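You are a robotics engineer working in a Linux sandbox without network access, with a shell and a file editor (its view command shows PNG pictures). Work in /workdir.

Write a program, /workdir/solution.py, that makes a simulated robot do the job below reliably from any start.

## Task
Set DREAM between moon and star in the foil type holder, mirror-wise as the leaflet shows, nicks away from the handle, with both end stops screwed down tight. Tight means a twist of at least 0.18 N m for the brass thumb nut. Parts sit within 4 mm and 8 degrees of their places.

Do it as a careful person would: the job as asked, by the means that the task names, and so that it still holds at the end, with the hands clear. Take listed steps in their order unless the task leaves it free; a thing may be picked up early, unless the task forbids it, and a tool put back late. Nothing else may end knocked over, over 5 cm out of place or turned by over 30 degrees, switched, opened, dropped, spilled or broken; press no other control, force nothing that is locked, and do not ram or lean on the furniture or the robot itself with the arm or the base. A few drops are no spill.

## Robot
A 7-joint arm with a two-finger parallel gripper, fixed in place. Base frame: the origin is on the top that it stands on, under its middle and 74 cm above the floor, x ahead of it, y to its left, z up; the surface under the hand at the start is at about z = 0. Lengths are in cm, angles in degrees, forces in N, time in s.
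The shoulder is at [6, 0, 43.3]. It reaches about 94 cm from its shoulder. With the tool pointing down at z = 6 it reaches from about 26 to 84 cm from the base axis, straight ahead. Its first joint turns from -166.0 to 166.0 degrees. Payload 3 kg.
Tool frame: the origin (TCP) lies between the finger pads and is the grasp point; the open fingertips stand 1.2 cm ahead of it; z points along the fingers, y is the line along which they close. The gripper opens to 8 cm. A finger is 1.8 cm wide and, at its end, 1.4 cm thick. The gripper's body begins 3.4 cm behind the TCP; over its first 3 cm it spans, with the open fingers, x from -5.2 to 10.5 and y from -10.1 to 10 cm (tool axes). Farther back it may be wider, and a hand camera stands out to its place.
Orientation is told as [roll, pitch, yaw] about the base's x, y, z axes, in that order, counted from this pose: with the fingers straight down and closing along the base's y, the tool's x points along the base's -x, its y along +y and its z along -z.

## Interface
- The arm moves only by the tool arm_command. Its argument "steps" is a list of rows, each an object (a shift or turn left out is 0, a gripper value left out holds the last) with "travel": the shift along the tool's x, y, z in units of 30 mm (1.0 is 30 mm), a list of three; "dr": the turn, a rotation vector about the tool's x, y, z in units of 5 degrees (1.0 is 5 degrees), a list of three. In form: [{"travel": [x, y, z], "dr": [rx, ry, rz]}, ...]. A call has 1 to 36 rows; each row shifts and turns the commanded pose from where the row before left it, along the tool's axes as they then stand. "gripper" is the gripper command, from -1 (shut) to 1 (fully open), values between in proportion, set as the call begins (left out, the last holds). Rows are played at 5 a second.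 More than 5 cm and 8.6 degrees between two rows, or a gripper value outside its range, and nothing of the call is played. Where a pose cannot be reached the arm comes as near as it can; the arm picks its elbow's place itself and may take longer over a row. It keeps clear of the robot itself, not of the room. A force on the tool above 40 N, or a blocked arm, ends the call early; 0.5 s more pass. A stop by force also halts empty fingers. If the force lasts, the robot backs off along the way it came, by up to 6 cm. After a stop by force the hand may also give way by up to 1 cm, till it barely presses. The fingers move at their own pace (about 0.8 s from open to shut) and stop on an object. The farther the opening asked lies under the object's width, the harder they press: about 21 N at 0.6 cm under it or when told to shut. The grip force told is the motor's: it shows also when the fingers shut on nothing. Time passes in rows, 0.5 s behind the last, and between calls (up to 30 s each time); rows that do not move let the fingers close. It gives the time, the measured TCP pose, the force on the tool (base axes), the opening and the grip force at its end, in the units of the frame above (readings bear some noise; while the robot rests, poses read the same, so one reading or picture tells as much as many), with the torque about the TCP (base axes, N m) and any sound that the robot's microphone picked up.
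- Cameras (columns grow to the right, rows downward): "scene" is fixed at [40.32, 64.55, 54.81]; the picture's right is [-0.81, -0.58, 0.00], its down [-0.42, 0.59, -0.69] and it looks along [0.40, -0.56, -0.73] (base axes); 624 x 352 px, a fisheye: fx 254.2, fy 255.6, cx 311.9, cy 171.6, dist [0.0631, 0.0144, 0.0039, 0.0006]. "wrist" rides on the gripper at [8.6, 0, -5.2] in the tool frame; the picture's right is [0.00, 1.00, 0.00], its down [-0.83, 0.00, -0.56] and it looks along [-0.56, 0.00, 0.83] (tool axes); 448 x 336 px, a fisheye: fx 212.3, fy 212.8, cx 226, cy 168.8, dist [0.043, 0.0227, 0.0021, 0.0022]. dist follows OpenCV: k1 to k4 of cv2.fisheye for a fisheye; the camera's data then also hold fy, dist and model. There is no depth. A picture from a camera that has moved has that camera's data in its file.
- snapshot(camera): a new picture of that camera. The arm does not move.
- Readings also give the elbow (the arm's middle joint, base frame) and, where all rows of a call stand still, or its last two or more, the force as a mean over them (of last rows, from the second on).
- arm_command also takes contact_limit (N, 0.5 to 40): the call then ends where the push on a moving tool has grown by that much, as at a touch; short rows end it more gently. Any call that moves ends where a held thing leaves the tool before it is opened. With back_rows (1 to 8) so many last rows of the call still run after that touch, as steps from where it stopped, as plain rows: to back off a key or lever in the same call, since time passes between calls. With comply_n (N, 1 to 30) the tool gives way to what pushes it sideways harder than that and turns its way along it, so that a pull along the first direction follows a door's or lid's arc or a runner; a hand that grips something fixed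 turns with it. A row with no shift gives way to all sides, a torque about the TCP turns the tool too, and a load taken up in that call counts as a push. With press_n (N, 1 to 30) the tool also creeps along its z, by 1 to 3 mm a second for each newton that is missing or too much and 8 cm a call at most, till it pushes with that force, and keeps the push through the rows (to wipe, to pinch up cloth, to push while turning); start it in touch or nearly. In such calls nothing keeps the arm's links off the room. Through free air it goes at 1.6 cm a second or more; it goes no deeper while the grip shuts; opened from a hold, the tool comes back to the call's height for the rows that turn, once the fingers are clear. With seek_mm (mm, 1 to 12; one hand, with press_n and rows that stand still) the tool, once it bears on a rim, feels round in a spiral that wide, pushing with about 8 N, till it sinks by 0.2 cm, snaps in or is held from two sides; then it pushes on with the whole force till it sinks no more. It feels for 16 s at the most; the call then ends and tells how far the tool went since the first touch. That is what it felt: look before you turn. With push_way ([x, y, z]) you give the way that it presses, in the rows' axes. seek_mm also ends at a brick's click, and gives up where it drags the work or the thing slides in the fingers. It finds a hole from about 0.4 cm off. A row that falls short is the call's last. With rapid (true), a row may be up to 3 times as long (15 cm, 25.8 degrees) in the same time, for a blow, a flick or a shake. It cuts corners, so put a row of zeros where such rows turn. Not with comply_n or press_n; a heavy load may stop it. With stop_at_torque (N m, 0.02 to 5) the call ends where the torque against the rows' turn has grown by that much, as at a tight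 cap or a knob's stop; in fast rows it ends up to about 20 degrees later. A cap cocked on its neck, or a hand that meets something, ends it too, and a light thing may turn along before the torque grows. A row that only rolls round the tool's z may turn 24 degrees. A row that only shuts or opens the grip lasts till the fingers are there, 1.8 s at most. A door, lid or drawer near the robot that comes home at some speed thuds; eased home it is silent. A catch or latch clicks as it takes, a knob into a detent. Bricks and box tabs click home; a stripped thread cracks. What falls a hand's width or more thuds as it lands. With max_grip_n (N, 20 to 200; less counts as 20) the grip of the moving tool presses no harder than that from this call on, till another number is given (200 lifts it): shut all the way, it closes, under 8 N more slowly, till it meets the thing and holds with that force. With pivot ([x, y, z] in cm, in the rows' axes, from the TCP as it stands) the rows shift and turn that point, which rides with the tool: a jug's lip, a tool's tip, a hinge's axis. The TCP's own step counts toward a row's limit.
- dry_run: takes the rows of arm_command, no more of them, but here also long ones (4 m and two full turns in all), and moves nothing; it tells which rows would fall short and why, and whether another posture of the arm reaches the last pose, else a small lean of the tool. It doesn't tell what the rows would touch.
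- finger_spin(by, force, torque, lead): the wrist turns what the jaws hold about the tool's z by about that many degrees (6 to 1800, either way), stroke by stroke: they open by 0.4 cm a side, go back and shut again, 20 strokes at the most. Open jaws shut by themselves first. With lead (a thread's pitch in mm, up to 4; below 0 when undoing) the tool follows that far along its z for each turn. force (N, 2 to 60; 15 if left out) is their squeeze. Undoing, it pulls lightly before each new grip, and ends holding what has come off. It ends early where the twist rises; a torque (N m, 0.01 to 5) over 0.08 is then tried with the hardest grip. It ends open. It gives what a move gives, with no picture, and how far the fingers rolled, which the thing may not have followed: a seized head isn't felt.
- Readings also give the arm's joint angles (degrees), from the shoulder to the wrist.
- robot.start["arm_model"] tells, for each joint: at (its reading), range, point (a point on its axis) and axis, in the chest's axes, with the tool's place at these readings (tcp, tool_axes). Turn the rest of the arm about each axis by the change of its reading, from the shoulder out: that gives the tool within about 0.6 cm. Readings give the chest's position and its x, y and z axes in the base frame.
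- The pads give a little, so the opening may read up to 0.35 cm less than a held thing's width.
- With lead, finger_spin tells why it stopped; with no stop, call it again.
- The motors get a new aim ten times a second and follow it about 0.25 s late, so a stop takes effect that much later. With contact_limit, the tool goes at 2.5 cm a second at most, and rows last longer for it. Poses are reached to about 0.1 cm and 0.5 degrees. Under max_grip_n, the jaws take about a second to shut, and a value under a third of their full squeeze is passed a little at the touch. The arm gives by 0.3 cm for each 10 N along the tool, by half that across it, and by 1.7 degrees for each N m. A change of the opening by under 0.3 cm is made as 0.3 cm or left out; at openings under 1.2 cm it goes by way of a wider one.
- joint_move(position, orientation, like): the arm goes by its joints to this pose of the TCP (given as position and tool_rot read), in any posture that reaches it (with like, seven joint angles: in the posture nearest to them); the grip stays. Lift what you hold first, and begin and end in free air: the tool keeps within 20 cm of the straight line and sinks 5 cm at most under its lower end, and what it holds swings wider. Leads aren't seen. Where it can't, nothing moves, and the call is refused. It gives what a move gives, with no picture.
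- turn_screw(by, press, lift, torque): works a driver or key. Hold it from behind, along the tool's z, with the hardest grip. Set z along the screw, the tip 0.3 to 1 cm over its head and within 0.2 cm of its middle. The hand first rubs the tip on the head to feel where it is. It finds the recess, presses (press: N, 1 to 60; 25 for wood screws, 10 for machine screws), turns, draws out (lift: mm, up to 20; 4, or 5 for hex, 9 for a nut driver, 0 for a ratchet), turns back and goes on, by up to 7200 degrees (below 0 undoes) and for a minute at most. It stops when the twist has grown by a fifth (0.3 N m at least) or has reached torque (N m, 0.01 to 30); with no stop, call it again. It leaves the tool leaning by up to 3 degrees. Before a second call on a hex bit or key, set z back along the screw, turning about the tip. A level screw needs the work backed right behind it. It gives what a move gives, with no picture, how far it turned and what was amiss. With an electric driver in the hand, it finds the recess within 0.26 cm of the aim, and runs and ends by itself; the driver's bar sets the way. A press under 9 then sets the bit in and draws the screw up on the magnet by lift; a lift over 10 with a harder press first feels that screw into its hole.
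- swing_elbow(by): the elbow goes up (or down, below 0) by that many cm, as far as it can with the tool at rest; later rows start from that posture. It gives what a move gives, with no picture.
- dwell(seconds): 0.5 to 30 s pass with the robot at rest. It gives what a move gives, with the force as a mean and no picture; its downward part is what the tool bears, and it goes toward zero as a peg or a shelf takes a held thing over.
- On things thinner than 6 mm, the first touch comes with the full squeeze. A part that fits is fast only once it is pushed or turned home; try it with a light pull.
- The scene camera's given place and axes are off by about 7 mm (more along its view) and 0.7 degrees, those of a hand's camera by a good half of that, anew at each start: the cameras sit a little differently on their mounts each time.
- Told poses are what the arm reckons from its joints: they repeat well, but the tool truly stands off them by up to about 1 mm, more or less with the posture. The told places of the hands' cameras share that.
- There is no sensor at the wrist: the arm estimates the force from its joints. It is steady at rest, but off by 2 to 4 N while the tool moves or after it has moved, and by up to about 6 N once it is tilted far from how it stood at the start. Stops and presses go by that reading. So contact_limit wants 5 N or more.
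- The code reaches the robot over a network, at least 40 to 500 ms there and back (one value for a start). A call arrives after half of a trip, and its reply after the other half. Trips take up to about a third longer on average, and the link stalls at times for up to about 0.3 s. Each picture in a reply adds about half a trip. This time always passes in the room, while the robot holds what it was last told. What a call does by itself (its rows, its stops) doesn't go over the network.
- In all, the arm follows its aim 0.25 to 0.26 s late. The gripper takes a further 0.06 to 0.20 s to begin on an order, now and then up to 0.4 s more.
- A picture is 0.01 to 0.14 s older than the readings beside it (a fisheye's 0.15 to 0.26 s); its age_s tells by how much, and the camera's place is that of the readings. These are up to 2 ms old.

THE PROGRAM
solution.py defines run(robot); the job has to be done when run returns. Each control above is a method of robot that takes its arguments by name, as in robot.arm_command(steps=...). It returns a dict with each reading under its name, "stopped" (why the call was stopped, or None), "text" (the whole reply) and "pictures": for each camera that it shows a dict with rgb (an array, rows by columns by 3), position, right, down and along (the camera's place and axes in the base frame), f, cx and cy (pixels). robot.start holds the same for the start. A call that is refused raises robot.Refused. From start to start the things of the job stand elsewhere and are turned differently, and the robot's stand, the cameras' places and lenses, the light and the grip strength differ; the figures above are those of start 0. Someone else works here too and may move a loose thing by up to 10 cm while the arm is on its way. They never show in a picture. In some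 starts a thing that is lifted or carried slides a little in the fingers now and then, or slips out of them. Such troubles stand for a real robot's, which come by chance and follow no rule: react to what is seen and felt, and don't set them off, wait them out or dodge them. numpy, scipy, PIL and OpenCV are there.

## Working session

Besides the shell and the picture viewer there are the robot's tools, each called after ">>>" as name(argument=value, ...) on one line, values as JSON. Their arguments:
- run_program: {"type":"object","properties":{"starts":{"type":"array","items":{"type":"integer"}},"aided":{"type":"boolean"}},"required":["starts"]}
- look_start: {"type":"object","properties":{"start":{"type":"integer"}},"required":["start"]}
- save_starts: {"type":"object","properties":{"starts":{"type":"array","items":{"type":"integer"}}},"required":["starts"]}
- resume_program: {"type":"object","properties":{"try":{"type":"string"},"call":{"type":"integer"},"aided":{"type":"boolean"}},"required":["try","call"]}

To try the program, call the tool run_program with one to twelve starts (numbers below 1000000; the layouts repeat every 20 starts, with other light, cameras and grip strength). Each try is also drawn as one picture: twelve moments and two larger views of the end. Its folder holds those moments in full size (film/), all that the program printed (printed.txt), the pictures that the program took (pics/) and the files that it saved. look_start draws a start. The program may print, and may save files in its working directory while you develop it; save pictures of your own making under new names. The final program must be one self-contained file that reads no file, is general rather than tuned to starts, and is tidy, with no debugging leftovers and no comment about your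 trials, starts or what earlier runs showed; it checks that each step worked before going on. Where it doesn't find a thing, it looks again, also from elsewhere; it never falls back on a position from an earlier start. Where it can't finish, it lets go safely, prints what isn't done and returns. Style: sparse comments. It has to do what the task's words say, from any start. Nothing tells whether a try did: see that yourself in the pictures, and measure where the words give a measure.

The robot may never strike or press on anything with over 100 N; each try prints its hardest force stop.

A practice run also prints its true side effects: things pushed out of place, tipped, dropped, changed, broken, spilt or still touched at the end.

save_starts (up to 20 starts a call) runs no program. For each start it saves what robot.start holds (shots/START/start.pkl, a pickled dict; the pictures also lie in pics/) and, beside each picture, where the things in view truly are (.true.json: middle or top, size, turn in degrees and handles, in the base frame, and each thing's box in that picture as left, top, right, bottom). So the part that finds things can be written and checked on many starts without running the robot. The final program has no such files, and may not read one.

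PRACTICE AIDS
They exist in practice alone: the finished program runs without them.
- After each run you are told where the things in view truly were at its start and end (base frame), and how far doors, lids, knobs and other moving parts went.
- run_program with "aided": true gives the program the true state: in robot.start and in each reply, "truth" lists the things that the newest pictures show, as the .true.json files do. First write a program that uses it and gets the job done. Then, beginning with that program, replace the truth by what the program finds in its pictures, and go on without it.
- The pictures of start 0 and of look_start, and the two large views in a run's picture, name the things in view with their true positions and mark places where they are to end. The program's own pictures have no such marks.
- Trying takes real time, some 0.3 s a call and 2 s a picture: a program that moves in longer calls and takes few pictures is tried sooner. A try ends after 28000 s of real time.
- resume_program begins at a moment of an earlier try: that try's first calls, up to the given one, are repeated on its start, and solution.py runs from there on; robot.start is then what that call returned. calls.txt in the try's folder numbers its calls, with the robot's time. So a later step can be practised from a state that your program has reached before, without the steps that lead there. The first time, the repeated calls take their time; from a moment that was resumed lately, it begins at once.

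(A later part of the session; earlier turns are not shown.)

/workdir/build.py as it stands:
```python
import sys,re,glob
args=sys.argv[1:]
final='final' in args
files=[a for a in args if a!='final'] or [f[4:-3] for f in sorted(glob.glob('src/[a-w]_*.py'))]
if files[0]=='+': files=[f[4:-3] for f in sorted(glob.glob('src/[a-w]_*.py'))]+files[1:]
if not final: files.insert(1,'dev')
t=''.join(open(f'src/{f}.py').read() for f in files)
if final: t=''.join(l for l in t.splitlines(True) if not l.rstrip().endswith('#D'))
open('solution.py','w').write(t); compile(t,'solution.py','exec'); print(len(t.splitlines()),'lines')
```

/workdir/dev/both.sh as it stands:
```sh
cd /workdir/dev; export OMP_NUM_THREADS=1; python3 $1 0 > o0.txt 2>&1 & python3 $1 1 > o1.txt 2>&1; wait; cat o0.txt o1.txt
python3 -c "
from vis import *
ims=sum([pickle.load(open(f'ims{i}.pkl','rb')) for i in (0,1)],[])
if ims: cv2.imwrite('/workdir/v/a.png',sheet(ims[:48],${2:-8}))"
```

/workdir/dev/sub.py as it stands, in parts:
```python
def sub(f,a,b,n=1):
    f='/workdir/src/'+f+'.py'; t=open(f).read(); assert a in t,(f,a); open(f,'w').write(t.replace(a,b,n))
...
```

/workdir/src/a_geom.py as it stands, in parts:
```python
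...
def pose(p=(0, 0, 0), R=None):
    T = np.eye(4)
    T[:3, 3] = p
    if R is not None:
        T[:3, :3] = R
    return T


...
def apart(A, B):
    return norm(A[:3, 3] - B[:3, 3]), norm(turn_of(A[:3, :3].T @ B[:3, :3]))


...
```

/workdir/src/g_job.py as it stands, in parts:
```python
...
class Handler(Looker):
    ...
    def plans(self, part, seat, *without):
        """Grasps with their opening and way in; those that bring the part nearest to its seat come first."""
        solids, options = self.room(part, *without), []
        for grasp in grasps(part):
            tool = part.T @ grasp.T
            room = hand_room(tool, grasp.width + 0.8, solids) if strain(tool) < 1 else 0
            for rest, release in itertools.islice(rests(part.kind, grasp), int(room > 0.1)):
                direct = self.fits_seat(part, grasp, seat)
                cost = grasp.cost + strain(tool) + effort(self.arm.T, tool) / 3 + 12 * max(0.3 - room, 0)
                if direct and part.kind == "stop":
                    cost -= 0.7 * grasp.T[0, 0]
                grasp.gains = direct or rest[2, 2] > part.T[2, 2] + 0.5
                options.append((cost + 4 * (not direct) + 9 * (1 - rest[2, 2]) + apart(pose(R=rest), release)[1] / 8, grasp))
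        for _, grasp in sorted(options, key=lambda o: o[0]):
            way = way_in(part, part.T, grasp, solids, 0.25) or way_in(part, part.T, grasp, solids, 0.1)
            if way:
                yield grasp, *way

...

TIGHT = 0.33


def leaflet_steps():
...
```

```bash
cd /workdir && cat src/d_arm.py src/f_plan.py
```

```text
# ---------------------------------------------------------------- moving the arm

def polar(T):
    """Bearing, radius and height about the shoulder, wrist roll, and the lean about two level axes."""
    d = T[:3, 3] - SHOULDER
    bearing = wrap(heading(d), POLE_BEARING - 360)
    R = turn(Z * -bearing) @ T[:3, :3]
    lean = unit(np.cross(-Z, R[:, 2])) * angle(-Z, R[:, 2])
    roll = wrap(-heading((turn(-lean) @ R @ TOOL_DOWN)[:, 0]), -225)
    return np.array([bearing, np.hypot(*d[:2]), T[2, 3], roll, lean[0], lean[1]])


def from_polar(s):
    swing = turn(Z * s[0])
    place = SHOULDER * (1, 1, 0) + swing[:, 0] * s[1] + Z * s[2]
    return pose(place, swing @ turn((s[4], s[5], 0)) @ turn(Z * -s[3]) @ TOOL_DOWN)


def strain(T):
    """0 where the arm reaches a pose with ease, 1 and more at the end of its reach."""
    axis = T[:3, 2]
    flange = T[:3, 3] - 20.7 * axis - SHOULDER
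    wrist = flange - 8.8 * unit(flange - axis * (flange @ axis))
    span = norm(wrist)
    if not 20 < span < 71.8:
        return 2.0
    slope = np.degrees(np.arcsin(-wrist[2] / span) + np.arccos((span ** 2 + 476) / (78.56 * span))) + 12.1
    bend = 90 - slope - np.degrees(np.arctan2(axis @ unit(wrist * (1, 1, 0)), -axis[2]))
    roll = abs(polar(T)[3] + 45)
    return max(0, (span - 66) / 5.2, (26 - span) / 5, (-bend - 15) / 18, (roll - 125) / 33)


def glide(states):
    """Poses along straight lines between polar states."""
    path = []
    for a, b in zip(states, states[1:]):
        d = b - a
        length = norm([np.radians(d[0]) * max(a[1], b[1]), d[1], d[2]])
        n = int(np.ceil(max(length / 3.0, (abs(d[0] - d[3]) + norm(d[4:])) / 7.5, 1e-3)))
        path += [from_polar(a + d * (i + 1) / n) for i in range(n)]
    return path


def row(A, B):
    step = inv(A) @ B
    return {"travel": (step[:3, 3] / 3).tolist(), "dr": (turn_of(step[:3, :3]) / 5).tolist()}


class Arm:
    def __init__(self, robot):
        self.robot = robot
        self.aim, self.dropped = None, False
        self.note(robot.start, True)

    def note(self, reply, new_aim=False):
        self.reply = reply
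        R = Rotation.from_euler("xyz", reply["tool_rot"], degrees=True).as_matrix() @ TOOL_DOWN
        self.T = pose(reply["position"], R)
        self.opening = reply["gripper_width"]
        self.force = np.array(reply.get("mean force", reply["contact_force"]))
        self.stopped = reply["stopped"]
        self.dropped |= "left the tool" in (self.stopped or "")
        self.astray = not new_aim and bool((np.array(apart(self.aim, self.T)) > (0.6, 2.5)).any())
        if new_aim or self.stopped or self.astray:
            self.aim = self.T
        return reply

    def follow(self, path, step=4.5, twist=8.0, rest=0, **options):
        """Goes through the poses; False where it was stopped or fell short."""
        rows, at = [], self.aim
        for goal in path:
            far, wide = apart(at, goal)
            n = max(1, int(np.ceil(max(far / step, wide / twist))))
            for T in [between(at, goal, (k + 1) / n) for k in range(n)]:
                rows.append((row(at, T), T))
                at = T
        rows += [({}, at)] * rest
        for i in range(0, len(rows), 36):
            chunk = rows[i:i + 36]
            reply = self.robot.arm_command(steps=[r for r, _ in chunk], **options)
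            self.aim = chunk[-1][1]
            self.note(reply)
            LOG('  mv', len(chunk), chunk[-1][1][:3, 3], self.T[:3, 3] - chunk[-1][1][:3, 3], reply['tool_rot'], 'F', self.force, 'w', self.opening, options, (self.stopped or '')[:70], 'ASTRAY' * self.astray, {k: v for k, v in EXTRA(reply).items() if not k.startswith('stop')})  #D
            if self.stopped or self.astray:
                return False
        return True

    def move(self, T, **options):
        return self.follow([T], **options)

    def drop_offset(self):
        """In free air: forgets an offset between aim and tool that a load or a stop has left."""
        if (np.array(apart(self.aim, self.T)) > (0.14, 0.7)).any():
            self.aim = self.T

    def settle(self, T, within=0.035):
        """Corrects the aim until the measured pose is the one asked."""
        for _ in range(3):
            far, wide = apart(self.T, T)
            if far < within and wide < 0.5:
                break
            fix = turn(turn_of(T[:3, :3] @ self.T[:3, :3].T) * (0.7 if wide > 0.4 else 0))
            self.move(pose(self.aim[:3, 3] + (T[:3, 3] - self.T[:3, 3]) * 0.8, fix @ self.aim[:3, :3]), rest=1)

    def grip(self, opening, rest=1):
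        self.follow([], rest=rest, gripper=float(np.clip(opening / 4 - 1, -1, 1)))
        self.dropped = False

    def can_follow(self, path):
        path = path[::-1][::len(path) // 36 + 1][::-1]
        try:
            reply = self.robot.dry_run(steps=[row(A, B) for A, B in zip([self.aim] + path, path)])
        except self.robot.Refused:
            return False
        short = reply.get("would fall short")
        if short: LOG('  dry', len(path), path[-1][:3, 3], str(short)[:12], str(short)[str(short).find('('):][:150])  #D
        return not short

    def routes(self, start, goal, solids, load=None):
        """Ways round the robot that keep the hand and its load off the solids, shortest first."""
        body = np.vstack([HAND_POINTS, finger_points(self.opening)[::3]] + ([] if load is None else [load]))
        ends = [(T, clearance(apply(T, body), solids) - 0.15) for T in (start, goal)]
        a, b = polar(start), polar(goal)
        weight = np.array([0.7, 1, 1.5, 0.12, 0.2, 0.2])
        rng = np.random.default_rng(0)
        ways = [[a, b]]
        for _ in range(160):
            height = max(a[2], b[2]) + rng.choice([0, 0, 2, 5, 10, 22])
            vias = []
            for share in np.sort(rng.choice([0, 0, 0.15, 0.5, 0.85, 1, 1], rng.integers(1, 4))):
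                via = a + (b - a) * share
                via[1] += (rng.uniform(33, 46) - via[1]) * rng.choice([0, 0.5, 1])
                via[2] = min(height, 42)
                via[3] = a[3] + (b[3] - a[3]) * rng.choice([share, share, 0, 1])
                via[4:] *= rng.choice([0, 1, 1])
                vias.append(via)
            ways.append([a, *vias, b])
        ways.sort(key=lambda w: norm(np.diff(w, axis=0) * weight, axis=1).sum() + len(w))

        def free(T):
            need = min([1.5] + [room + 0.15 * norm(T[:3, 3] - E[:3, 3]) for E, room in ends])
            return strain(T) < 1.15 and clearance(apply(T, body), solids, 1.6) >= need

        for way in ways:
            path = glide(way)
            if all(free(path[i]) for i in rng.permutation(len(path))):
                yield path

    def travel(self, goal, solids, load=None, onward=(), tries=3):
        """Goes to goal by a free way from which the onward poses can be reached; False if there is none."""
        for path in itertools.islice(self.routes(self.aim, goal, solids, load), 0, tries * 4, 4):
            if self.can_follow(path + list(onward)):
                if not self.follow(path, rest=2):
                    raise Trouble(f"the arm stopped on its way ({self.stopped or 'out of reach'})")
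                self.drop_offset()
                return True
        return False
# ---------------------------------------------------------------- choosing grasps and viewpoints

HOVER = 4.5
SIDES = np.vstack([np.eye(3), -np.eye(3)])


def effort(A, B):
    return norm((polar(A) - polar(B)) * (0.7, 1, 1, 0.15, 0.2, 0.2)) / 60


def hand_room(T, opening, solids):
    """Room round the hand; the fingers need less of it than the body."""
    tips = clearance(apply(T, finger_points(opening)), solids, 1.0)
    return tips if tips < 0 else min(tips, clearance(apply(T, HAND_POINTS), solids, 1.3) - 0.3)


def roll_range(place, solids):
    """The widest span of wrist rolls over which the upright hand has room at a place."""
    state, rolls = polar(pose(place, TOOL_DOWN)), np.arange(-175, 86, 10)
    runs, _ = ndimage.label([clearance(apply(from_polar(np.r_[state[:3], roll, 0, 0]), HAND_POINTS), solids, 1) > 0.8
                             for roll in rolls])
    span = rolls[runs == 1 + np.bincount(runs, minlength=2)[1:].argmax()]
    return (span[0], span[-1]) if len(span) else (0, 0)


def workable(H, solids, spare=0.0):
    """Whether the hand can fill the holder and turn its nuts with the holder at H."""
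    def handy(T):
        return clearance(apply(T, HAND_POINTS), solids, 2) > 0.8 + spare and strain(T) < 0.7 - spare / 4

    if not all(any(handy(H @ flat(x, 0, 2.5, yaw) @ pose(R=TOOL_DOWN)) for yaw in (0, 180)) for x in (-9.1, 9.1, -5, 5, 0)):
        return False
    studs = apply(H, [(-STUD_X, 0, 3.4), (STUD_X, 0, 3.4)])
    return all(strain(from_polar(np.r_[polar(pose(p, TOOL_DOWN))[:3], -45, 0, 0])) < 0.7 - spare / 4
               and np.ptp(roll_range(p, solids)) >= 80 + 25 * spare for p in studs)


class Grasp:
    """A pose of the tool in a part's frame."""

    def __init__(self, shape, hold, closing, down, lean, depth):
        approach = turn(closing * lean) @ down
        T = pose(hold - approach * depth, np.column_stack([np.cross(closing, approach), closing, approach]))
        x, y, z = apply(inv(T), shape.hull).T
        gripped = y[(np.abs(x) < 0.95) & (z < 1.2)]
        self.T = shifted(T, closing * (gripped.min() + gripped.max()) / 2)
        self.width, self.closing, self.down, self.lean = np.ptp(gripped), closing, down, lean
        self.skew = np.abs(closing).max() < 0.99 and not shape.solids[0].round
        self.cost = abs(lean) / 25 + depth + 5 * self.skew
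        self.gains = False


def grasps(part):
    up = part.T[2, :3]
    down = SIDES[np.argmin(SIDES @ up)]
    closings = [side for side in SIDES if abs(side @ down) < 0.5]
    if part.kind == "nut" and down[2]:
        closings = [turn(Z * a)[0] for a in range(0, 360, 15)]
    elif part.kind == "nut":
        down = -unit(up * (1, 1, 0))
        closings = [np.cross(down, Z), np.cross(Z, down), Z, -Z]
    elif part.kind != "stop":
        closings += [turn(down * skew) @ side for side in closings for skew in (15, 45, 75)]
    for closing in closings:
        hold, depths = np.zeros(3), (0.75, 1.2, 1.45)
        if part.kind == "nut":
            hold, depths = Z * 0.4, (0.45, 0.8, 1.2) if down[2] or closing[2] else (0.45, 0.8)
        elif part.kind == "stop":
            hold, depths = np.abs(closing) @ [(0, 0, -0.7), (-1.9, 0, -0.25), (-0.4, 0, -1)], (0.45, 0.8, 1.2)
        for lean, depth in itertools.product((0, 10, 20, 27, 34, 41, 48, 55), depths):
            for sign in {lean, -lean}:
                yield Grasp(part.shape, hold, closing, down, sign, depth)


def way_in(part, T, grasp, solids, margin):
    """Opening and direction with which the hand gets to and from the part at T; None if there is no room."""
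    tool = T @ grasp.T
    if strain(tool) > 1 or clearance(apply(tool, HAND_POINTS), part.solids_at(T), 0.4) < 0.3:
        return None
    body = apply(T, part.shape.skin)
    for play in (1.4, 0.8):
        opening = min(grasp.width + play, 8)
        if hand_room(tool, opening, solids) > margin:
            for way in (unit(Z - tool[:3, 2]), -tool[:3, 2], Z)[:3 if angle(tool[:3, 2], -Z) > 3 else 1]:
                if strain(shifted(tool, way * HOVER)) < 1.05 and all(
                        hand_room(shifted(tool, way * d), opening, solids) > margin
                        and clearance(body + way * d, solids, 0.2) > -0.1 for d in (0.7, 1.5, 3, HOVER)):
                    return opening, way
    return None


def rests(kind, grasp):
    """Turns in which a grasped part can be set down, the most upright first, each with the tilt that the hand needs."""
    downs = [turn(grasp.closing * a) @ grasp.down for a in ((0,) if grasp.skew else (0, 90, -90))]
    downs = [d for d in downs if angle(d, grasp.T[:3, 2]) < 66 and not (kind == "stop" and max(d[0], d[2]) > 0.5)]
    for down in sorted(downs, key=lambda d: round(d[2], 2)):
        rest = np.array([np.cross(down, grasp.closing), grasp.closing, -down])
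        for tip in (0, 4, -4, 8, -8, 12, -12, 16, -16):
            T = resting(kind, 0, 0, turn(Y * tip) @ rest, 0.04)
            if hand_room(T @ grasp.T, grasp.width, [TABLE]) > 0.15:
                yield rest, T
                break


def viewpoints(target, distance, tool, earlier, slope):
    """Tool poses for a look at target, the handiest first; a look from a new side counts for more."""
    options = []
    aims = [(0, -0.05, 1), (0, -0.5, 1), (0.55, -0.2, 1), (-0.55, -0.2, 1)]
    for yaw, lean, aim, far in itertools.product(range(0, 360, 20), (0, 18, 34, 50, -15), aims, (1, 1.4)):
        R = turn(Z * yaw) @ TOOL_DOWN @ turn(Y * lean)
        T = pose(target - R @ apply(MOUNT, unit(np.array(aim)) * distance * far), R)
        if strain(T) < 0.9:
            sight = (T @ MOUNT)[:3, 3] - target
            stale = sum(max(0, 1 - angle(sight, v.eye - target) / 70) for v in earlier)
            cost = effort(tool, T) + strain(T) + abs(angle(sight, Z) - slope) / 25 + 3 * stale + norm(aim[:2]) + 3 * far
            options.append((cost, T))
    return [T for _, T in sorted(options, key=lambda o: o[0])]
```

```bash
cd /workdir && grep -n "ROUND_STUD" src/*.py; cat dev/sub.py; cat dev/t11.py; cat src/c_kit.py | cut -c1-200 | sed -n 1,119p | grep -v '^    "' 
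```

```text
src/g_job.py:473:        if not (self.bring_over(seat) and self.lower(seat, STUD_TOP - PLATE_TOP + 0.3, ROUND_STUD)):
src/g_job.py:516:        if not (self.bring_over(seat) and self.lower(shifted(seat, Z * (THREAD - 0.1)), 1.1, ROUND_STUD)):
def sub(f,a,b,n=1):
    f='/workdir/src/'+f+'.py'; t=open(f).read(); assert a in t,(f,a); open(f,'w').write(t.replace(a,b,n))
import re
def body(f,name,new):
    f='/workdir/src/'+f+'.py'; t=open(f).read()
    m=re.search(r'    def %s\(.*?(?=\n    def |\n    @|\n    # ----|\n\n\n)'%name,t,re.S); assert m,name
    open(f,'w').write(t[:m.start()]+new.rstrip('\n')+('\n' if t[m.end():m.end()+3]!='\n\n\n' else '')+t[m.end():])
# which first grasp does the planner choose for every part of every layout (true poses)?
import lib,time,re,ast
from lib import *
lay={}
for l in open('/workdir/tab.txt'):
    if l.startswith('=='): cur=lay.setdefault(int(l.split()[1]),[]); continue
    m=re.match(r'\s+(.*?)\s+(\(.*\)) (\[.*\]) (\S+) (\S+)',l)
    if m and kind_of(m[1]):
        c,s=ast.literal_eval(m[2]),ast.literal_eval(m[3]); cur.append(dict(name=m[1],centre=c,yaw=float(m[4]),tilt=float(m[5]),foot_top_z=[1.2 if c[2]-s[2]/2>.6 else 0]))
class A: T=from_polar(np.array([45,45,20,0,0,0.]))
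pickle.dump([],open(f'ims{sys.argv[1]}.pkl','wb'))
cases=[('nut',(90,0,0)),('nut',(180,0,0)),('star',(90,0,0)),('E',(0,90,0)),('M',(0,-90,0)),('E',(180,0,0))]+[('stop',r) for r in RESTS['stop'][1:]]
for kind,r in cases[int(sys.argv[1])::2]:
  for xy,yaw in (((42,13),-90),((52,44),20)):
    j=Job.__new__(Job); j.arm=A; j.scene=Scene(); j.held=None; t0=time.time(); j.fitted={}
    j.scene.things=[Thing(kind_of(t['name']),true_pose(t)) for t in lay[7] if t['tilt']<20 and kind_of(t['name'])!=kind]
    p=Thing(kind,resting(kind,*xy,turn(Z*yaw)@turn(r),0)); j.scene.things.append(p); seat=[s for k,s in leaflet_steps() if k==kind][0]; o=[]
    for i in range(5):
        pl=next(j.plans(p,seat),None)
        if not pl: o.append('NONE'); break
        g=pl[0]
        if j.fits_seat(p,g,seat): o.append('ok'); break
        l=next(j.landings(p,g,seat,()),None)
        if not l: o.append('NOLAND'); break
        p.T=l[1]; o.append(f'lean{g.lean} tip{apart(l[0],l[1])[1]:.0f} up{p.T[2,2]:.0f};')
    print(kind,r,*o,'%.0fs'%(time.time()-t0),flush=True)
# ---------------------------------------------------------------- the kit

def arc(x, y, rx, ry, start, end):
    return [(x + rx * np.cos(a), y + ry * np.sin(a)) for a in np.radians(np.linspace(start, end, 17))]


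def both_sides(half):
    return half + [(-x, y) for x, y in half[::-1] if x]


def hole(x, radius):
    return arc(x, 0, radius, radius, 360, 0)[:-1]


# Width of each piece of type, and the outlines of its face with the nick toward -y.
FACES = {
                    for a, r in zip(np.radians(np.arange(0, 360, 36)), [1.105, 0.44] * 5)]]),
                 (-0.54, -0.19), (0.24, -0.19), (0.24, -0.62), (-0.7, -0.62)]]),
                + arc(-0.08, 0.38, 0.62, 0.62, 90, 248), [(0.38, 0.63), (0.38, 0.13)] + arc(-0.03, 0.38, 0.23, 0.25, 270, 90)]),
                 [(0.41, 0.62), (0.41, -0.62)] + arc(0.13, 0, 0.56, 0.62, 270, 90)]),
                  (-0.3, 1), (-0.8, 1), (-0.08, 0)]]),
                 [(0.32, 0.62), (0.32, 0.02)] + arc(-0.04, 0.32, 0.28, 0.3, 270, 90)]),
}
LINE = ["star", "M", "A", "E", "R", "D", "moon"]
BOARD_TOP, PLATE_TOP, FLOOR, WALL_TOP, STUD_TOP, STUD_X = 1.2, 1.0, 2.4, 3.1, 3.15, 12.81
FOOT, HOLE_X, FACE_Z, NICK_Z, CHAMFER, THREAD, PITCH = 0.6, 1.8, 1.3, 0.25, 0.2, 0.8, 0.128
LINE_END = STUD_X - HOLE_X - 3.2

# Parts have their origin in the middle of their body; the holder has its own under the channel, its handle toward +y.
SHAPES = {name: Shape([box((-w / 2, w / 2), (-1.25, 1.25), (-1, 1))], [(o, FACE_Z, 1) for o in outlines])
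          for name, (w, outlines) in FACES.items()}
SHAPES["stop"] = Shape([box((-3.18, 3.18), (-1.25, 1.25), (-1.3, FOOT - 1.3)), box((-3.18, -2), (-1.25, 1.25), (FOOT - 1.3, 1.26))],
                       [(hole(HOLE_X, 0.3), FOOT - 1.3, 1), (hole(HOLE_X, 0.3), -1.3, -1)])
SHAPES["nut"] = Shape([drum(0, 0, 1.28, (-0.17, 0.86)), drum(0, 0, 0.75, (-1, -0.17))],
                      [(hole(0, 0.26), 1, 1), (hole(0, 0.26), -1, -1)])
SHAPES["holder"] = Shape(
    [box((-14.43, 14.43), (-3.18, 3.18), (0, PLATE_TOP - CHAMFER)),
     box((-7.75, 7.75), (-2.48, 2.48), (PLATE_TOP, FLOOR - CHAMFER)),
     *[box((-7.75, 7.75), (1.5 * side, 2.48 * side), (FLOOR - CHAMFER, WALL_TOP - CHAMFER)) for side in (-1, 1)],
     *[drum(STUD_X * side, 0, 0.25, (PLATE_TOP, STUD_TOP)) for side in (-1, 1)]], step=0.3,
    plain=[box((-14.2, 14.2), (-2.95, 2.95), (0.5, PLATE_TOP)), box((-7.5, 7.5), (-1.3, 1.3), (2, FLOOR)),
           *[box((-7.5, 7.5), (1.7 * side, 2.28 * side), (2, WALL_TOP)) for side in (-1, 1)],
           Solid(pose((0, 7.9, 2.1), turn(X * 90)), (1.3, 1.3, 3.1), True), box((-0.45, 0.45), (2.5, 5), (1.6, 2.6))])
SHAPES["board"] = Shape([], [(both_sides([(10.62, 11.12), (10.62, -11.12)]), BOARD_TOP, 1)], step=0.8,
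                        plain=[box((-11.5, 11.5), (-12, 12), (0, BOARD_TOP))])
SHAPES["leaflet"] = Shape([], [(both_sides([(21, 5.7), (21, -9.5)]), [26.4, 0, 0, 26.4], 1)], step=2.0, channel=WARMER,
                          plain=[Solid(pose((0, -1.6, 13.0), turn(X * -30)), (21, 0.3, 15.25)), box((-20, 20), (4, 9.7), (0, 22))])
SHAPES["brass"] = Shape([box((-1.15, 1.15), (-1.15, 1.15), (-1.15, 1.15))])
SHAPES["black"] = Shape([drum(0, 0, 3, (-1.3, 1.3))])
CUBE_TURNS = Rotation.create_group("O").as_matrix()
RESTS = {"brass": [(0, 0, 0)], "nut": [(0, 0, 0), (180, 0, 0), (90, 0, 0)],
         "stop": [(0, 0, 0), (90, 0, 0), (-90, 0, 0), (0, -90, 0), (0, 159.3, 0)]}


def resting(kind, x, y, R, ground):
    return pose((x, y, ground - (SHAPES[kind].hull @ R[2]).min()), R)


def face_picture(kind, points):
    image = np.zeros((160, 160), np.uint8)
    cv2.fillPoly(image, [np.int32(np.array(o) * 640 + 1280) for o in FACES[kind][1]], 255, shift=4)
    return sample(cv2.GaussianBlur(image / np.float32(255), (0, 0), 2.8), points[..., :2] * 40 + 80)


def lattice(half_x, half_y, step):
    ticks = [np.arange(-int(h / step), int(h / step) + 1) * step for h in (half_x, half_y)]
    return np.dstack(np.meshgrid(*ticks, [0.0]))


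def face_patterns():
    labels, masks, patterns = [], [], []
    for (kind, (width, _)), yaw in itertools.product(FACES.items(), range(0, 360, 8)):
        P = lattice(1.55, 1.55, 0.1).reshape(-1, 3) @ turn(Z * yaw)
        mask = (np.abs(P[:, :2]) < (width / 2 - 0.08, 1.13)).all(1)
        pattern = face_picture(kind, P)
        labels.append((kind, yaw))
        masks.append(mask)
        patterns.append(unit((pattern - pattern[mask].mean()) * mask))
    return labels, np.float32(masks), np.float32(patterns)


FACE_LABELS, FACE_MASKS, FACE_PATTERNS = face_patterns()


class Thing:
    def __init__(self, kind, T, views=()):
        self.kind, self.T, self.views = kind, T, list(views)
        self.slack = FLAT
        self.seat = None
        self.looks = 0

    @property
    def shape(self):
        return SHAPES[self.kind]

    @property
    def place(self):
        return self.T[:3, 3]

    @property
    def solids(self):
        return self.solids_at(self.T)

    def solids_at(self, T):
        return [s.moved(T) for s in self.shape.solids]
```

```bash
cd /workdir && cat src/e_scene.py
```

```text
# ---------------------------------------------------------------- finding things

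CELL = 0.5
GRID = lattice(85, 57, CELL) + (20, 27, 0)


def step_at(values, level, width):
    return np.clip((values - level) / width, -1, 1)


def mosaic(views, height, layer, solids=()):
    """The mean of a layer of the views over the bench at that height, and where it was seen."""
    P = (GRID + np.multiply.outer(height, Z)).reshape(-1, 3)
    total, weight = 0.0, np.zeros(len(P))
    for view in views:
        d = view.eye - P
        far = norm(d, axis=1)
        w = np.clip(d[:, 2] / far - 0.52, 0, 0.2) / far ** 2
        w[w > 0] *= view.sees(P[w > 0], solids, 0.4)
        image = np.atleast_3d(layer(view)).astype(np.float32)
        values = np.zeros((len(P), image.shape[2]))
        values[w > 0] = sample(image, view.project(P[w > 0]))
        total, weight = total + values * w[:, None], weight + w
    mean = (total / (weight[:, None] + 3e-6)).reshape(*GRID.shape[:2], -1)
    return np.float32(mean.transpose(2, 0, 1)), weight.reshape(GRID.shape[:2]) > 2e-5


def best_places(layers, yaws, count):
    """Poses at which weighted rectangles agree best with maps of the bench."""
    P = lattice(*[max(np.abs([r[:2] for _, rects in layers for r in rects]).max() * 1.3, 18)] * 2, CELL)
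    best, best_yaw = np.full(GRID.shape[:2], -np.inf), np.zeros(GRID.shape[:2])
    for yaw in yaws:
        x, y, _ = (P @ turn(Z * yaw)).transpose(2, 0, 1)
        kernels = [sum(w * ((x > xs[0]) & (x < xs[1]) & (y > ys[0]) & (y < ys[1])) for xs, ys, w in rects)
                   for _, rects in layers]
        score = sum(cv2.filter2D(image, -1, np.float32(kernel), borderType=cv2.BORDER_CONSTANT)
                    for (image, _), kernel in zip(layers, kernels)) / np.abs(kernels).sum()
        best_yaw[score > best] = yaw
        best = np.maximum(best, score)
    for _ in range(count):
        at = np.unravel_index(best.argmax(), best.shape)
        yield best[at], flat(*GRID[at], best_yaw[at])
        best[norm(GRID - GRID[at], axis=-1) < 18] = -np.inf


def find_boards(views):
    (felt,), _ = mosaic(views, BOARD_TOP, lambda v: step_at(-v.warmth, 0.4, 0.08))
    rects = [((-10.6, 10.6), (-11.1, 11.1), 2.5), ((-12, 12), (-12.5, 12.5), -1.5)]
    for score, T in best_places([(felt, rects)], range(0, 90, 3), 3):
        T, found = max((fit(SHAPES["board"], T @ flat(0, 0, 0, yaw), views, reach=(10, 6, 4, 3)) for yaw in (0, 90)),
                       key=lambda result: result[1])
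        LOG('board?', score, found, T)  #D
        if score > 0.3 and found > 0.2:
            yield Thing("board", T, views)


def find_holder(views):
    def layer(v):
        steel = step_at(-np.abs(v.warmth + 0.36), -0.12, 0.05)
        return np.dstack([steel, step_at(v.lens.wood[1] - v.tint[..., 1], 0.2, 0.06)])

    (steel, red), _ = mosaic(views, 1.6, layer)
    layers = [(steel, [((-14.4, 14.4), (-3.2, 3.2), 2), ((-16, 16), (-5.2, 5.2), -1)]),
              (red, [((-1.1, 1.1), (5.2, 10.6), 12), ((-3, 3), (4, 12.5), -2)])]
    for score, T in best_places(layers, range(0, 360, 4), 1):
        T, found = fit(SHAPES["holder"], T, views, reach=(10, 6, 4, 3))
        LOG('holder?', score, found, T)  #D
        if score > 0.5:
            yield Thing("holder", T, views)


def find_leaflet(views):
    layers = []
    for z in (0.5, 5, 10):
        (paper,), _ = mosaic(views, z, lambda v: step_at(-np.abs(v.warmth + 0.2), -0.14, 0.04))
        y = z * 0.51 - 9.65
        layers.append((paper, [((-21, 21), (y, y + 8), 2), ((-25, 25), (y - 4, y + 8), -1)] if z < 1 else
                       [((-21, 21), (y, y + 2), 1)]))
    for score, T in best_places(layers, range(0, 360, 4), 1):
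        T, found = fit(SHAPES["leaflet"], T, views, reach=(16, 14, 12, 10, 8, 6, 4, 3))
        LOG('leaflet?', score, found, T)  #D
        if score > 0.4:
            yield Thing("leaflet", T, views)


def face_guesses(view, centre):
    """Kinds and poses of upright type whose face looks like what the view shows round centre."""
    P = lattice(2.65, 2.65, 0.1) + centre
    patch = sample(view.tone, view.project(P))[..., :2].mean(-1)
    windows = np.lib.stride_tricks.sliding_window_view(patch - patch.mean(), (31, 31)).reshape(-1, 961)
    spread = windows ** 2 @ FACE_MASKS.T - (windows @ FACE_MASKS.T) ** 2 / FACE_MASKS.sum(1)
    scores = windows @ FACE_PATTERNS.T / np.sqrt(np.maximum(spread, 0) + 0.2)
    spots, taken = P[15:-15, 15:-15].reshape(-1, 3), []
    for i in np.argsort(-scores.max(0)):
        kind, yaw = FACE_LABELS[i]
        if scores[:, i].max() < max(0.55, scores.max() - 0.15) or len(taken) > 5:
            break
        if all(k != kind or abs(wrap(y - yaw)) > 30 for k, y in taken):
            taken.append((kind, yaw))
            yield kind, flat(*(spots[scores[:, i].argmax()] - Z * FACE_Z), yaw)


def side_match(T, P, normal, pattern, views, solids):
    """For one side of a body: its correlation with a pattern, the texture left over, and how well it was seen."""
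    P, normal = apply(T, P), T[:3, :3] @ normal
    total, weight = np.zeros(2), 0.0
    for view in views:
        d = view.eye - P.mean(0)
        seen = view.sees(P, solids, 0.05) if unit(d) @ normal > 0.25 else np.zeros(1)
        if seen.mean() > 0.4:
            tones = sample(view.tone, view.project(P[seen]) + lattice(2, 2, 1).reshape(-1, 1, 3)[..., :2])[..., 1]
            tones -= tones.mean(1, keepdims=True)
            likeness = unit(tones) @ unit(pattern[seen] - pattern[seen].mean())
            w = seen.mean() * (unit(d) @ normal * 20 / norm(d)) ** 2
            total += w * np.array([likeness.max(), (tones.std(1) * np.sqrt(1 - np.maximum(likeness, 0) ** 2)).min()])
            weight += w
    return (*(total / (weight + 1e-6)), min(weight / 0.25, 1))


def face_match(kind, T, views, solids=()):
    P = lattice(FACES[kind][0] / 2 - 0.1, 1.12, 0.1).reshape(-1, 3) + Z * FACE_Z
    return side_match(T, P, Z, face_picture(kind, P), views, solids)


def type_match(kind, T, views, solids):
    """Above 0 where glyph, nick and bare sides show as they should."""
    likeness, _, seen = face_match(kind, T, views, solids)
    merit = 1.5 * seen * (likeness - 0.55)
    for normal, side in ((-Y, X), (Y, X), (X, Y), (-X, Y), (-Z, X)):
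        P = (lattice(0.75, 0.75, 0.09).reshape(-1, 3) + Z) @ [side, np.cross(normal, side), normal]
        P = P * SHAPES[kind].solids[0].half
        nicked = normal[1] < 0
        likeness, texture, seen = side_match(T, P, normal, nicked * -np.exp(-((P[:, 2] - NICK_Z) / 0.14) ** 2), views, solids)
        merit += seen * (0.3 * nicked * (likeness - 0.4) - np.clip(1.5 * (texture - 0.07), 0, 0.4))
    return merit


def outline_match(shape, T, views, solids):
    """How well the body covers what stands out from the ground round it, from 0 to 1."""
    body = [s.moved(T) for s in shape.solids]
    half = norm(shape.skin, axis=1).max() + 0.8
    both = either = 0.0
    for view in views:
        d = T[:3, 3] - view.eye
        side = unit(np.cross(d, X + 0.3 * Y))
        P = T[:3, 3] + lattice(half, half, half / 16).reshape(-1, 3) @ [side, unit(np.cross(d, side)), d]
        ends = view.eye + 1.6 * (P - view.eye)
        inside, near = (np.any([s.hides(view.eye, ends, grow) for s in body], 0) for grow in (0, 0.9))
        counts = near & view.sees(P)
        for s in solids:
            counts &= ~s.hides(view.eye, ends if norm(s.half) < 5 else P, 0.15)
        odd, inside = sample(view.odd, view.project(P[counts])), inside[counts]
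        both += np.maximum(odd, 0) @ inside / (d @ d)
        either += (np.abs(odd) @ inside + np.maximum(odd, 0) @ ~inside + 5) / (d @ d)
    return both / either


class Scene:
    def __init__(self):
        self.lens = Lens()
        self.things = []

    def all(self, *kinds):
        return [t for t in self.things if t.kind in kinds]

    @property
    def holder(self):
        return next(iter(self.all("holder")), None)

    @property
    def parts(self):
        return [t for t in self.things if t.kind not in ("holder", "board", "leaflet")]

    def solids(self, *without, near=None):
        solids = [s for t in self.things if t not in without for s in t.solids]
        return solids if near is None else [s for s in solids if s.distance(near) < 9]

    def ground(self, P):
        """Height of the bench, board or holder under the points."""
        height = np.zeros(np.shape(P)[:-1])
        for t in self.all("board", "holder"):
            for s in [s.moved(t.T) for s in t.shape.plain[:2]]:
                over = (np.abs(s.local(P)[..., :2]) < s.half[:2]).all(-1)
                height = np.maximum(height, over * round(s.T[2, 3] + s.half[2], 1))
        return height

    def mark_odd(self, view):
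        """Marks each pixel from -1 (bare bench, felt or holder) over 0 (can't tell) to 1 (something lies there)."""
        rows, columns = view.tone.shape[:2]
        uv = np.dstack(np.meshgrid(np.arange(0.5, columns, 2), np.arange(0.5, rows, 2))).reshape(-1, 2)
        rays, eye = view.rays(uv), view.eye
        ends, top = (eye + rays * (eye[2] - z) / np.maximum(-rays[:, 2:], 0.1) for z in (0, BOARD_TOP))

        def spread(mask):
            return np.kron(mask.reshape(rows // 2, -1), np.ones((2, 2), bool))

        def covered(kind, grow):
            hits = [s.hides(eye, ends, grow) for t in self.all(kind) for s in t.solids if s.half.min() > -grow]
            return spread(np.any(hits + [np.zeros(len(ends), bool)], 0))

        warmth, light = view.warmth, view.tint[..., 2]
        open_ = spread(view.sees(ends, grow=0.3) & (rays[:, 2] < -0.2)) & ~covered("leaflet", 0.8)
        wood = open_ & (np.abs(warmth) < 0.08)
        light = light - (np.median(light[wood]) if wood.sum() > 500 else np.percentile(light, 90))
        odd = np.maximum(step_at(warmth, 0.15, 0.08), np.minimum(step_at(-light, 0.35, 0.15), step_at(-warmth, 0.08, 0.08)))
        odd = np.maximum(odd, np.minimum(step_at(-light, 0.55, 0.2), 0))
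        for board in self.all("board"):
            outside = spread((np.abs(board.solids[0].local(top)) - board.solids[0].half)[:, :2].max(1) + 0.88)
            flank, felt = spread(board.solids[0].hides(eye, ends, 0.01 * norm(eye - board.place))), outside < -0.3
            odd[flank] = np.minimum(odd[flank], 0)
            odd[outside < 0.3] = np.maximum(step_at(warmth, 0.18, 0.08), 0)[outside < 0.3]
            if (felt & open_).sum() > 100:
                level = min(np.percentile(warmth[felt & open_], 35), -0.45)
                odd[felt] = step_at(warmth, (level - 0.33) / 2, 0.07)[felt]
        rim, steel = covered("holder", 0.3), covered("holder", -0.2)
        odd[rim] = np.maximum(step_at(warmth, 0.18, 0.08), 0)[rim]
        odd[steel] = np.maximum(step_at(warmth, -0.14, 0.08), np.minimum(step_at(-light, 0.7, 0.25), 0))[steel]
        odd[rim & (view.tint[..., 1] < view.lens.wood[1] - 0.15)] = 0
        view.odd = np.float32(odd * open_)

    def take_in(self, views):
        """Brings what is known of the things in line with fresh views."""
        if self.lens.wood is None:
            self.lens.learn(views)
            adjust(self.lens, [*find_boards(views), *find_holder(views)], (9, 7, 5, 4))
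        for kind, find, count in (("board", find_boards, 2), ("holder", find_holder, 1), ("leaflet", find_leaflet, 1)):
            lost = [t for t in self.all(kind) if not self.still_there(t, views)]
            if lost or len(self.all(kind)) < count:
                for new in find(views):
                    kept = [t for t in self.all(kind) if t not in lost]
                    if lost and all(norm(t.place - new.place) > 15 for t in kept):
                        old = min(lost, key=lambda t: norm(t.place - new.place))
                        lost.remove(old)
                        old.views = new.views
                        self.put(old, new.T)
                    elif len(kept + lost) < count and all(norm(t.place - new.place) > 15 for t in kept):
                        self.things.append(new)
        if not self.parts:
            adjust(self.lens, self.all("board", "holder"), (5, 4, 3, 2))
        for view in views:
            self.mark_odd(view)
        self.find_spots(views)

    def put(self, thing, T):
        thing.T = T
        if thing is self.holder:
            for part in self.parts:
                if part.seat is not None:
                    part.T = T @ part.seat

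    def still_there(self, thing, views):
        P = apply(thing.T, thing.shape.skin[::7])
        views = [v for v in views if v.sees(P).mean() > 0.6 and norm(v.eye - thing.place) < 50]
        if len(views) < (4 if thing.kind == "leaflet" else 1):
            return True
        T, found = fit(thing.shape, thing.T, views, reach=(4, 2), solids=self.solids(thing))
        return found > 0.3 and apart(T, thing.T)[0] < 0.5

    def find_spots(self, views):
        """Drops the parts that are gone, and adds what stands out from the ground as a part of unknown kind."""
        ground = self.ground(GRID)
        (odd, warm), seen = mosaic(views, ground + 1, lambda v: np.dstack([v.odd, (v.odd > 0) * step_at(v.warmth, -0.22, 0.1)]))
        odd, warm = (cv2.blur(image, (3, 3)) for image in (odd, warm))
        for part in self.parts:
            near = norm(GRID - part.place * (1, 1, 0), axis=-1) < 0.8
            if part.seat is None and near.any() and seen[near].all() and odd[near].max() < -0.3:
                self.things.remove(part)
        score = odd - 2 * np.maximum(cv2.blur(odd, (25, 25)), 0)
        kit = [s.distance(GRID) for t in self.all("board", "holder") for s in t.solids[:1]]
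        score[np.min(kit + [np.full(score.shape, 99)], 0) > 24] = -1
        for leaflet in self.all("leaflet"):
            score[apply(inv(leaflet.T), GRID)[..., 1] > 6] = -1
        for part in self.parts:
            score[np.min([s.distance(GRID + Z * s.T[2, 3]) for s in part.solids], 0) < 0.9] = -1
        while score.max() > 0.2:
            at = np.unravel_index(score.argmax(), score.shape)
            kind, radius = ("brass", 1.7) if warm[at] > -0.1 else ("black", 4.2)
            mass, centre = np.maximum(score, 0) * ((warm > -0.1) == (kind == "brass")), GRID[at]
            for _ in range(3):
                near = norm(GRID - centre, axis=-1) < radius
                centre = mass[near] @ GRID[near] / mass[near].sum()
            if mass[near].sum() > (1.5 if kind == "brass" else 8):
                self.things.append(Thing(kind, pose(centre + Z * (self.ground(centre) + 1.2)), views))
                score[(norm(GRID - centre, axis=-1) < radius + 0.6) & ((warm <= -0.1) | (kind == "brass"))] = -1
            score[norm(GRID - GRID[at], axis=-1) < 1.1] = -1

    def guesses(self, part, views):
        """Kinds and rough poses that a part might have."""
        around = part.place + lattice(1, 1, 1).reshape(-1, 3)
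        cells = lattice(6, 6, 0.25)[:, :, None] + part.place * (1, 1, 0) + np.arange(0, 9, 0.25)[:, None] * Z
        odd = np.mean([sample(cv2.blur(v.odd, (5, 5)), v.project(cells)) for v in views], 0)
        for ground in np.unique(self.ground(around)):
            dark = part.kind in ("black", "stop")
            if not dark:
                upper = max(views, key=lambda v: unit(v.eye - part.place)[2] ** 2 / norm(v.eye - part.place))
                yield from face_guesses(upper, np.r_[part.place[:2], ground + 1 + FACE_Z])
            for kind in ["stop"] if dark else ["nut", "brass"]:
                shifts = lattice(*[1.8 if dark else 1] * 2, 0.25).reshape(-1, 1, 3)
                for rest in RESTS[kind]:
                    span = 90 if kind == "brass" else 1 if kind == "nut" and rest[0] != 90 else 360
                    options = []
                    for yaw in range(0, span, 15):
                        T = resting(kind, *part.place[:2], turn(Z * yaw) @ turn(rest), ground)
                        at = np.rint((apply(T, SHAPES[kind].skin[::3]) + shifts - cells[0, 0, 0]) * 4).astype(int)
                        x, y, z = np.clip(at, 0, np.array(odd.shape) - 1).transpose(2, 0, 1)
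                        inside = odd[y, x, z].mean(1) - 0.03 * norm(shifts[:, 0], axis=1)
                        options.append((inside.max(), shifted(T, shifts[inside.argmax(), 0])))
                    for _, T in sorted(options, key=lambda o: -o[0])[:8 if dark else 16]:
                        yield kind, T

    def rate(self, kind, T, views, solids, slack=FLAT):
        """Fits a guess to the views; gives its merit, kind and pose."""
        T, found = fit(SHAPES[kind], T, views, slack, (6, 4, 3, 2), solids)
        merit = found + outline_match(SHAPES[kind], T, views, solids)
        if kind in FACES:
            merit += type_match(kind, T, views, solids)
        return merit, kind, T

    def near_views(self, part, solids, count=3):
        P = apply(part.T, part.shape.skin[::4])
        P = P[P[:, 2] > part.place[2]]
        shares = {v: v.sees(P, solids, 0).mean() for v in part.views if v.odd is not None}
        views = sorted((v for v in shares if shares[v] > 0.5), key=lambda v: norm(v.eye - part.place) / shares[v])
        return views[:count]

    def identify(self, part):
        """Works out a part's kind and pose from its views; gives whether that is sure."""
        solids = self.solids(part, *self.all("black"), near=part.place)
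        views = self.near_views(part, solids)
        if not views:
            return False
        rated = sorted((self.rate(kind, T, views, solids) for kind, T in self.guesses(part, views)), key=lambda r: -r[0])
        _, kind, T = rated[0]
        if kind == "brass":
            known = [t.kind for t in self.things if t is not part]
            ground = T[2, 3] - 1.15
            rated = [r for r in rated if r[1] != "brass"]
            rated += [self.rate(k, resting(k, *T[:2, 3], T[:3, :3] @ R, ground), views, solids)
                      for k in LINE if k not in known for R in CUBE_TURNS]
            rated.sort(key=lambda r: -r[0])
        tilted = max((self.rate(k, T, views, solids, LOOSE) for _, k, T in rated[:4]), key=lambda r: r[0])
        leans = tilted[0] > rated[0][0] + 0.08
        merit, kind, T = tilted if leans else rated[0]

        def differs(k, U):
            return k != kind or (angle(U[:3, 2], T[:3, 2]) if k == "nut" else apart(U, T)[1]) > 30

        rival = max([m for m, k, U in rated if differs(k, U)], default=0)
        LOG('  id', part.place, kind, merit, rival, leans, T, [round(norm(v.eye - part.place)) for v in views])  #D
        part.guess = merit, kind, T, LOOSE if leans else FLAT  #D
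        part.rival = rival  #D
        close = [v.eye - part.place for v in views if norm(v.eye - part.place) < 27]
        spread = max([angle(a, b) for a in close for b in close], default=-1)
        tilt = angle(T[:3, 2], Z)
        if merit < 0.85 and part.looks:
            self.things.remove(part)
        elif (merit > 1.25 and merit > rival + 0.1 and spread >= (0 if tilt < 3 else 35) and (tilt < 135 or len(close) > 2)
              or merit > 1.05 and part.looks > 3 and kind != "brass"):
            part.kind, part.T, part.views, part.slack = kind, T, views, LOOSE if leans else FLAT
            return True
        return False

    def confirm(self, part, views, slack):
        """Refines a part's pose in fresh views; False if it is not there."""
        solids = self.solids(part, near=part.place)
        T, _ = fit(part.shape, part.T, views, slack, (10, 7), solids)
        merit, _, T = max((self.rate(part.kind, U, views, solids, slack) for U in (part.T, T)), key=lambda r: r[0])
        LOG('  confirm', part.kind, merit, offset(T, part.T))  #D
        dark_on_steel = part.kind == "stop" and self.holder.solids[0].distance(part.place) < 2
        there = merit > (0.55 if dark_on_steel else 1.0)
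        if there:
            part.T = T
        return there
```

```bash
cd /workdir/dev && python3 - <<'E'
from sub import *
sub('g_job','TIGHT = 0.33\n','TIGHT = 0.33\nROUND_STUD = [(0, 0)] + [(r * np.cos(a), r * np.sin(a)) for r in (0.13, 0.26) for a in np.radians((0, 180, 60, 240, 120, 300))]\n')
sub('g_job','apart(pose(R=rest), release)[1] / 8','apart(pose(R=rest), release)[1] / 3')
E
cd .. && python3 build.py && bash dev/both.sh t11.py 2>&1 | tail -22
```

```text
1947 lines
nut (90, 0, 0) lean0 tip0 up0; lean-27 tip16 up1; ok 3s
nut (90, 0, 0) lean-27 tip16 up1; ok 2s
star (90, 0, 0) lean0 tip0 up0; lean-27 tip12 up1; ok 6s
star (90, 0, 0) lean-34 tip8 up1; ok 2s
M (0, -90, 0) lean48 tip8 up1; ok 2s
M (0, -90, 0) lean-34 tip8 up1; ok 2s
stop (90, 0, 0) lean0 tip0 up0; lean-27 tip16 up1; ok 1s
stop (90, 0, 0) lean-34 tip12 up1; ok 1s
stop (0, -90, 0) lean48 tip8 up1; ok 1s
stop (0, -90, 0) lean-34 tip8 up1; ok 1s
nut (180, 0, 0) lean-27 tip12 up0; lean-27 tip16 up1; ok 3s
nut (180, 0, 0) lean-27 tip12 up0; lean-27 tip16 up1; ok 4s
E (0, 90, 0) lean-27 tip12 up1; ok 2s
E (0, 90, 0) lean0 tip0 up0; lean-27 tip12 up1; ok 4s
E (180, 0, 0) lean-34 tip4 up-0; lean-27 tip12 up1; ok 5s
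E (180, 0, 0) lean-34 tip4 up-0; lean-34 tip8 up1; ok 7s
stop (-90, 0, 0) lean-34 tip12 up1; ok 1s
stop (-90, 0, 0) lean0 tip0 up0; lean-34 tip12 up1; ok 1s
stop (0, 159.3, 0) NONE 0s
stop (0, 159.3, 0) NONE 0s
```

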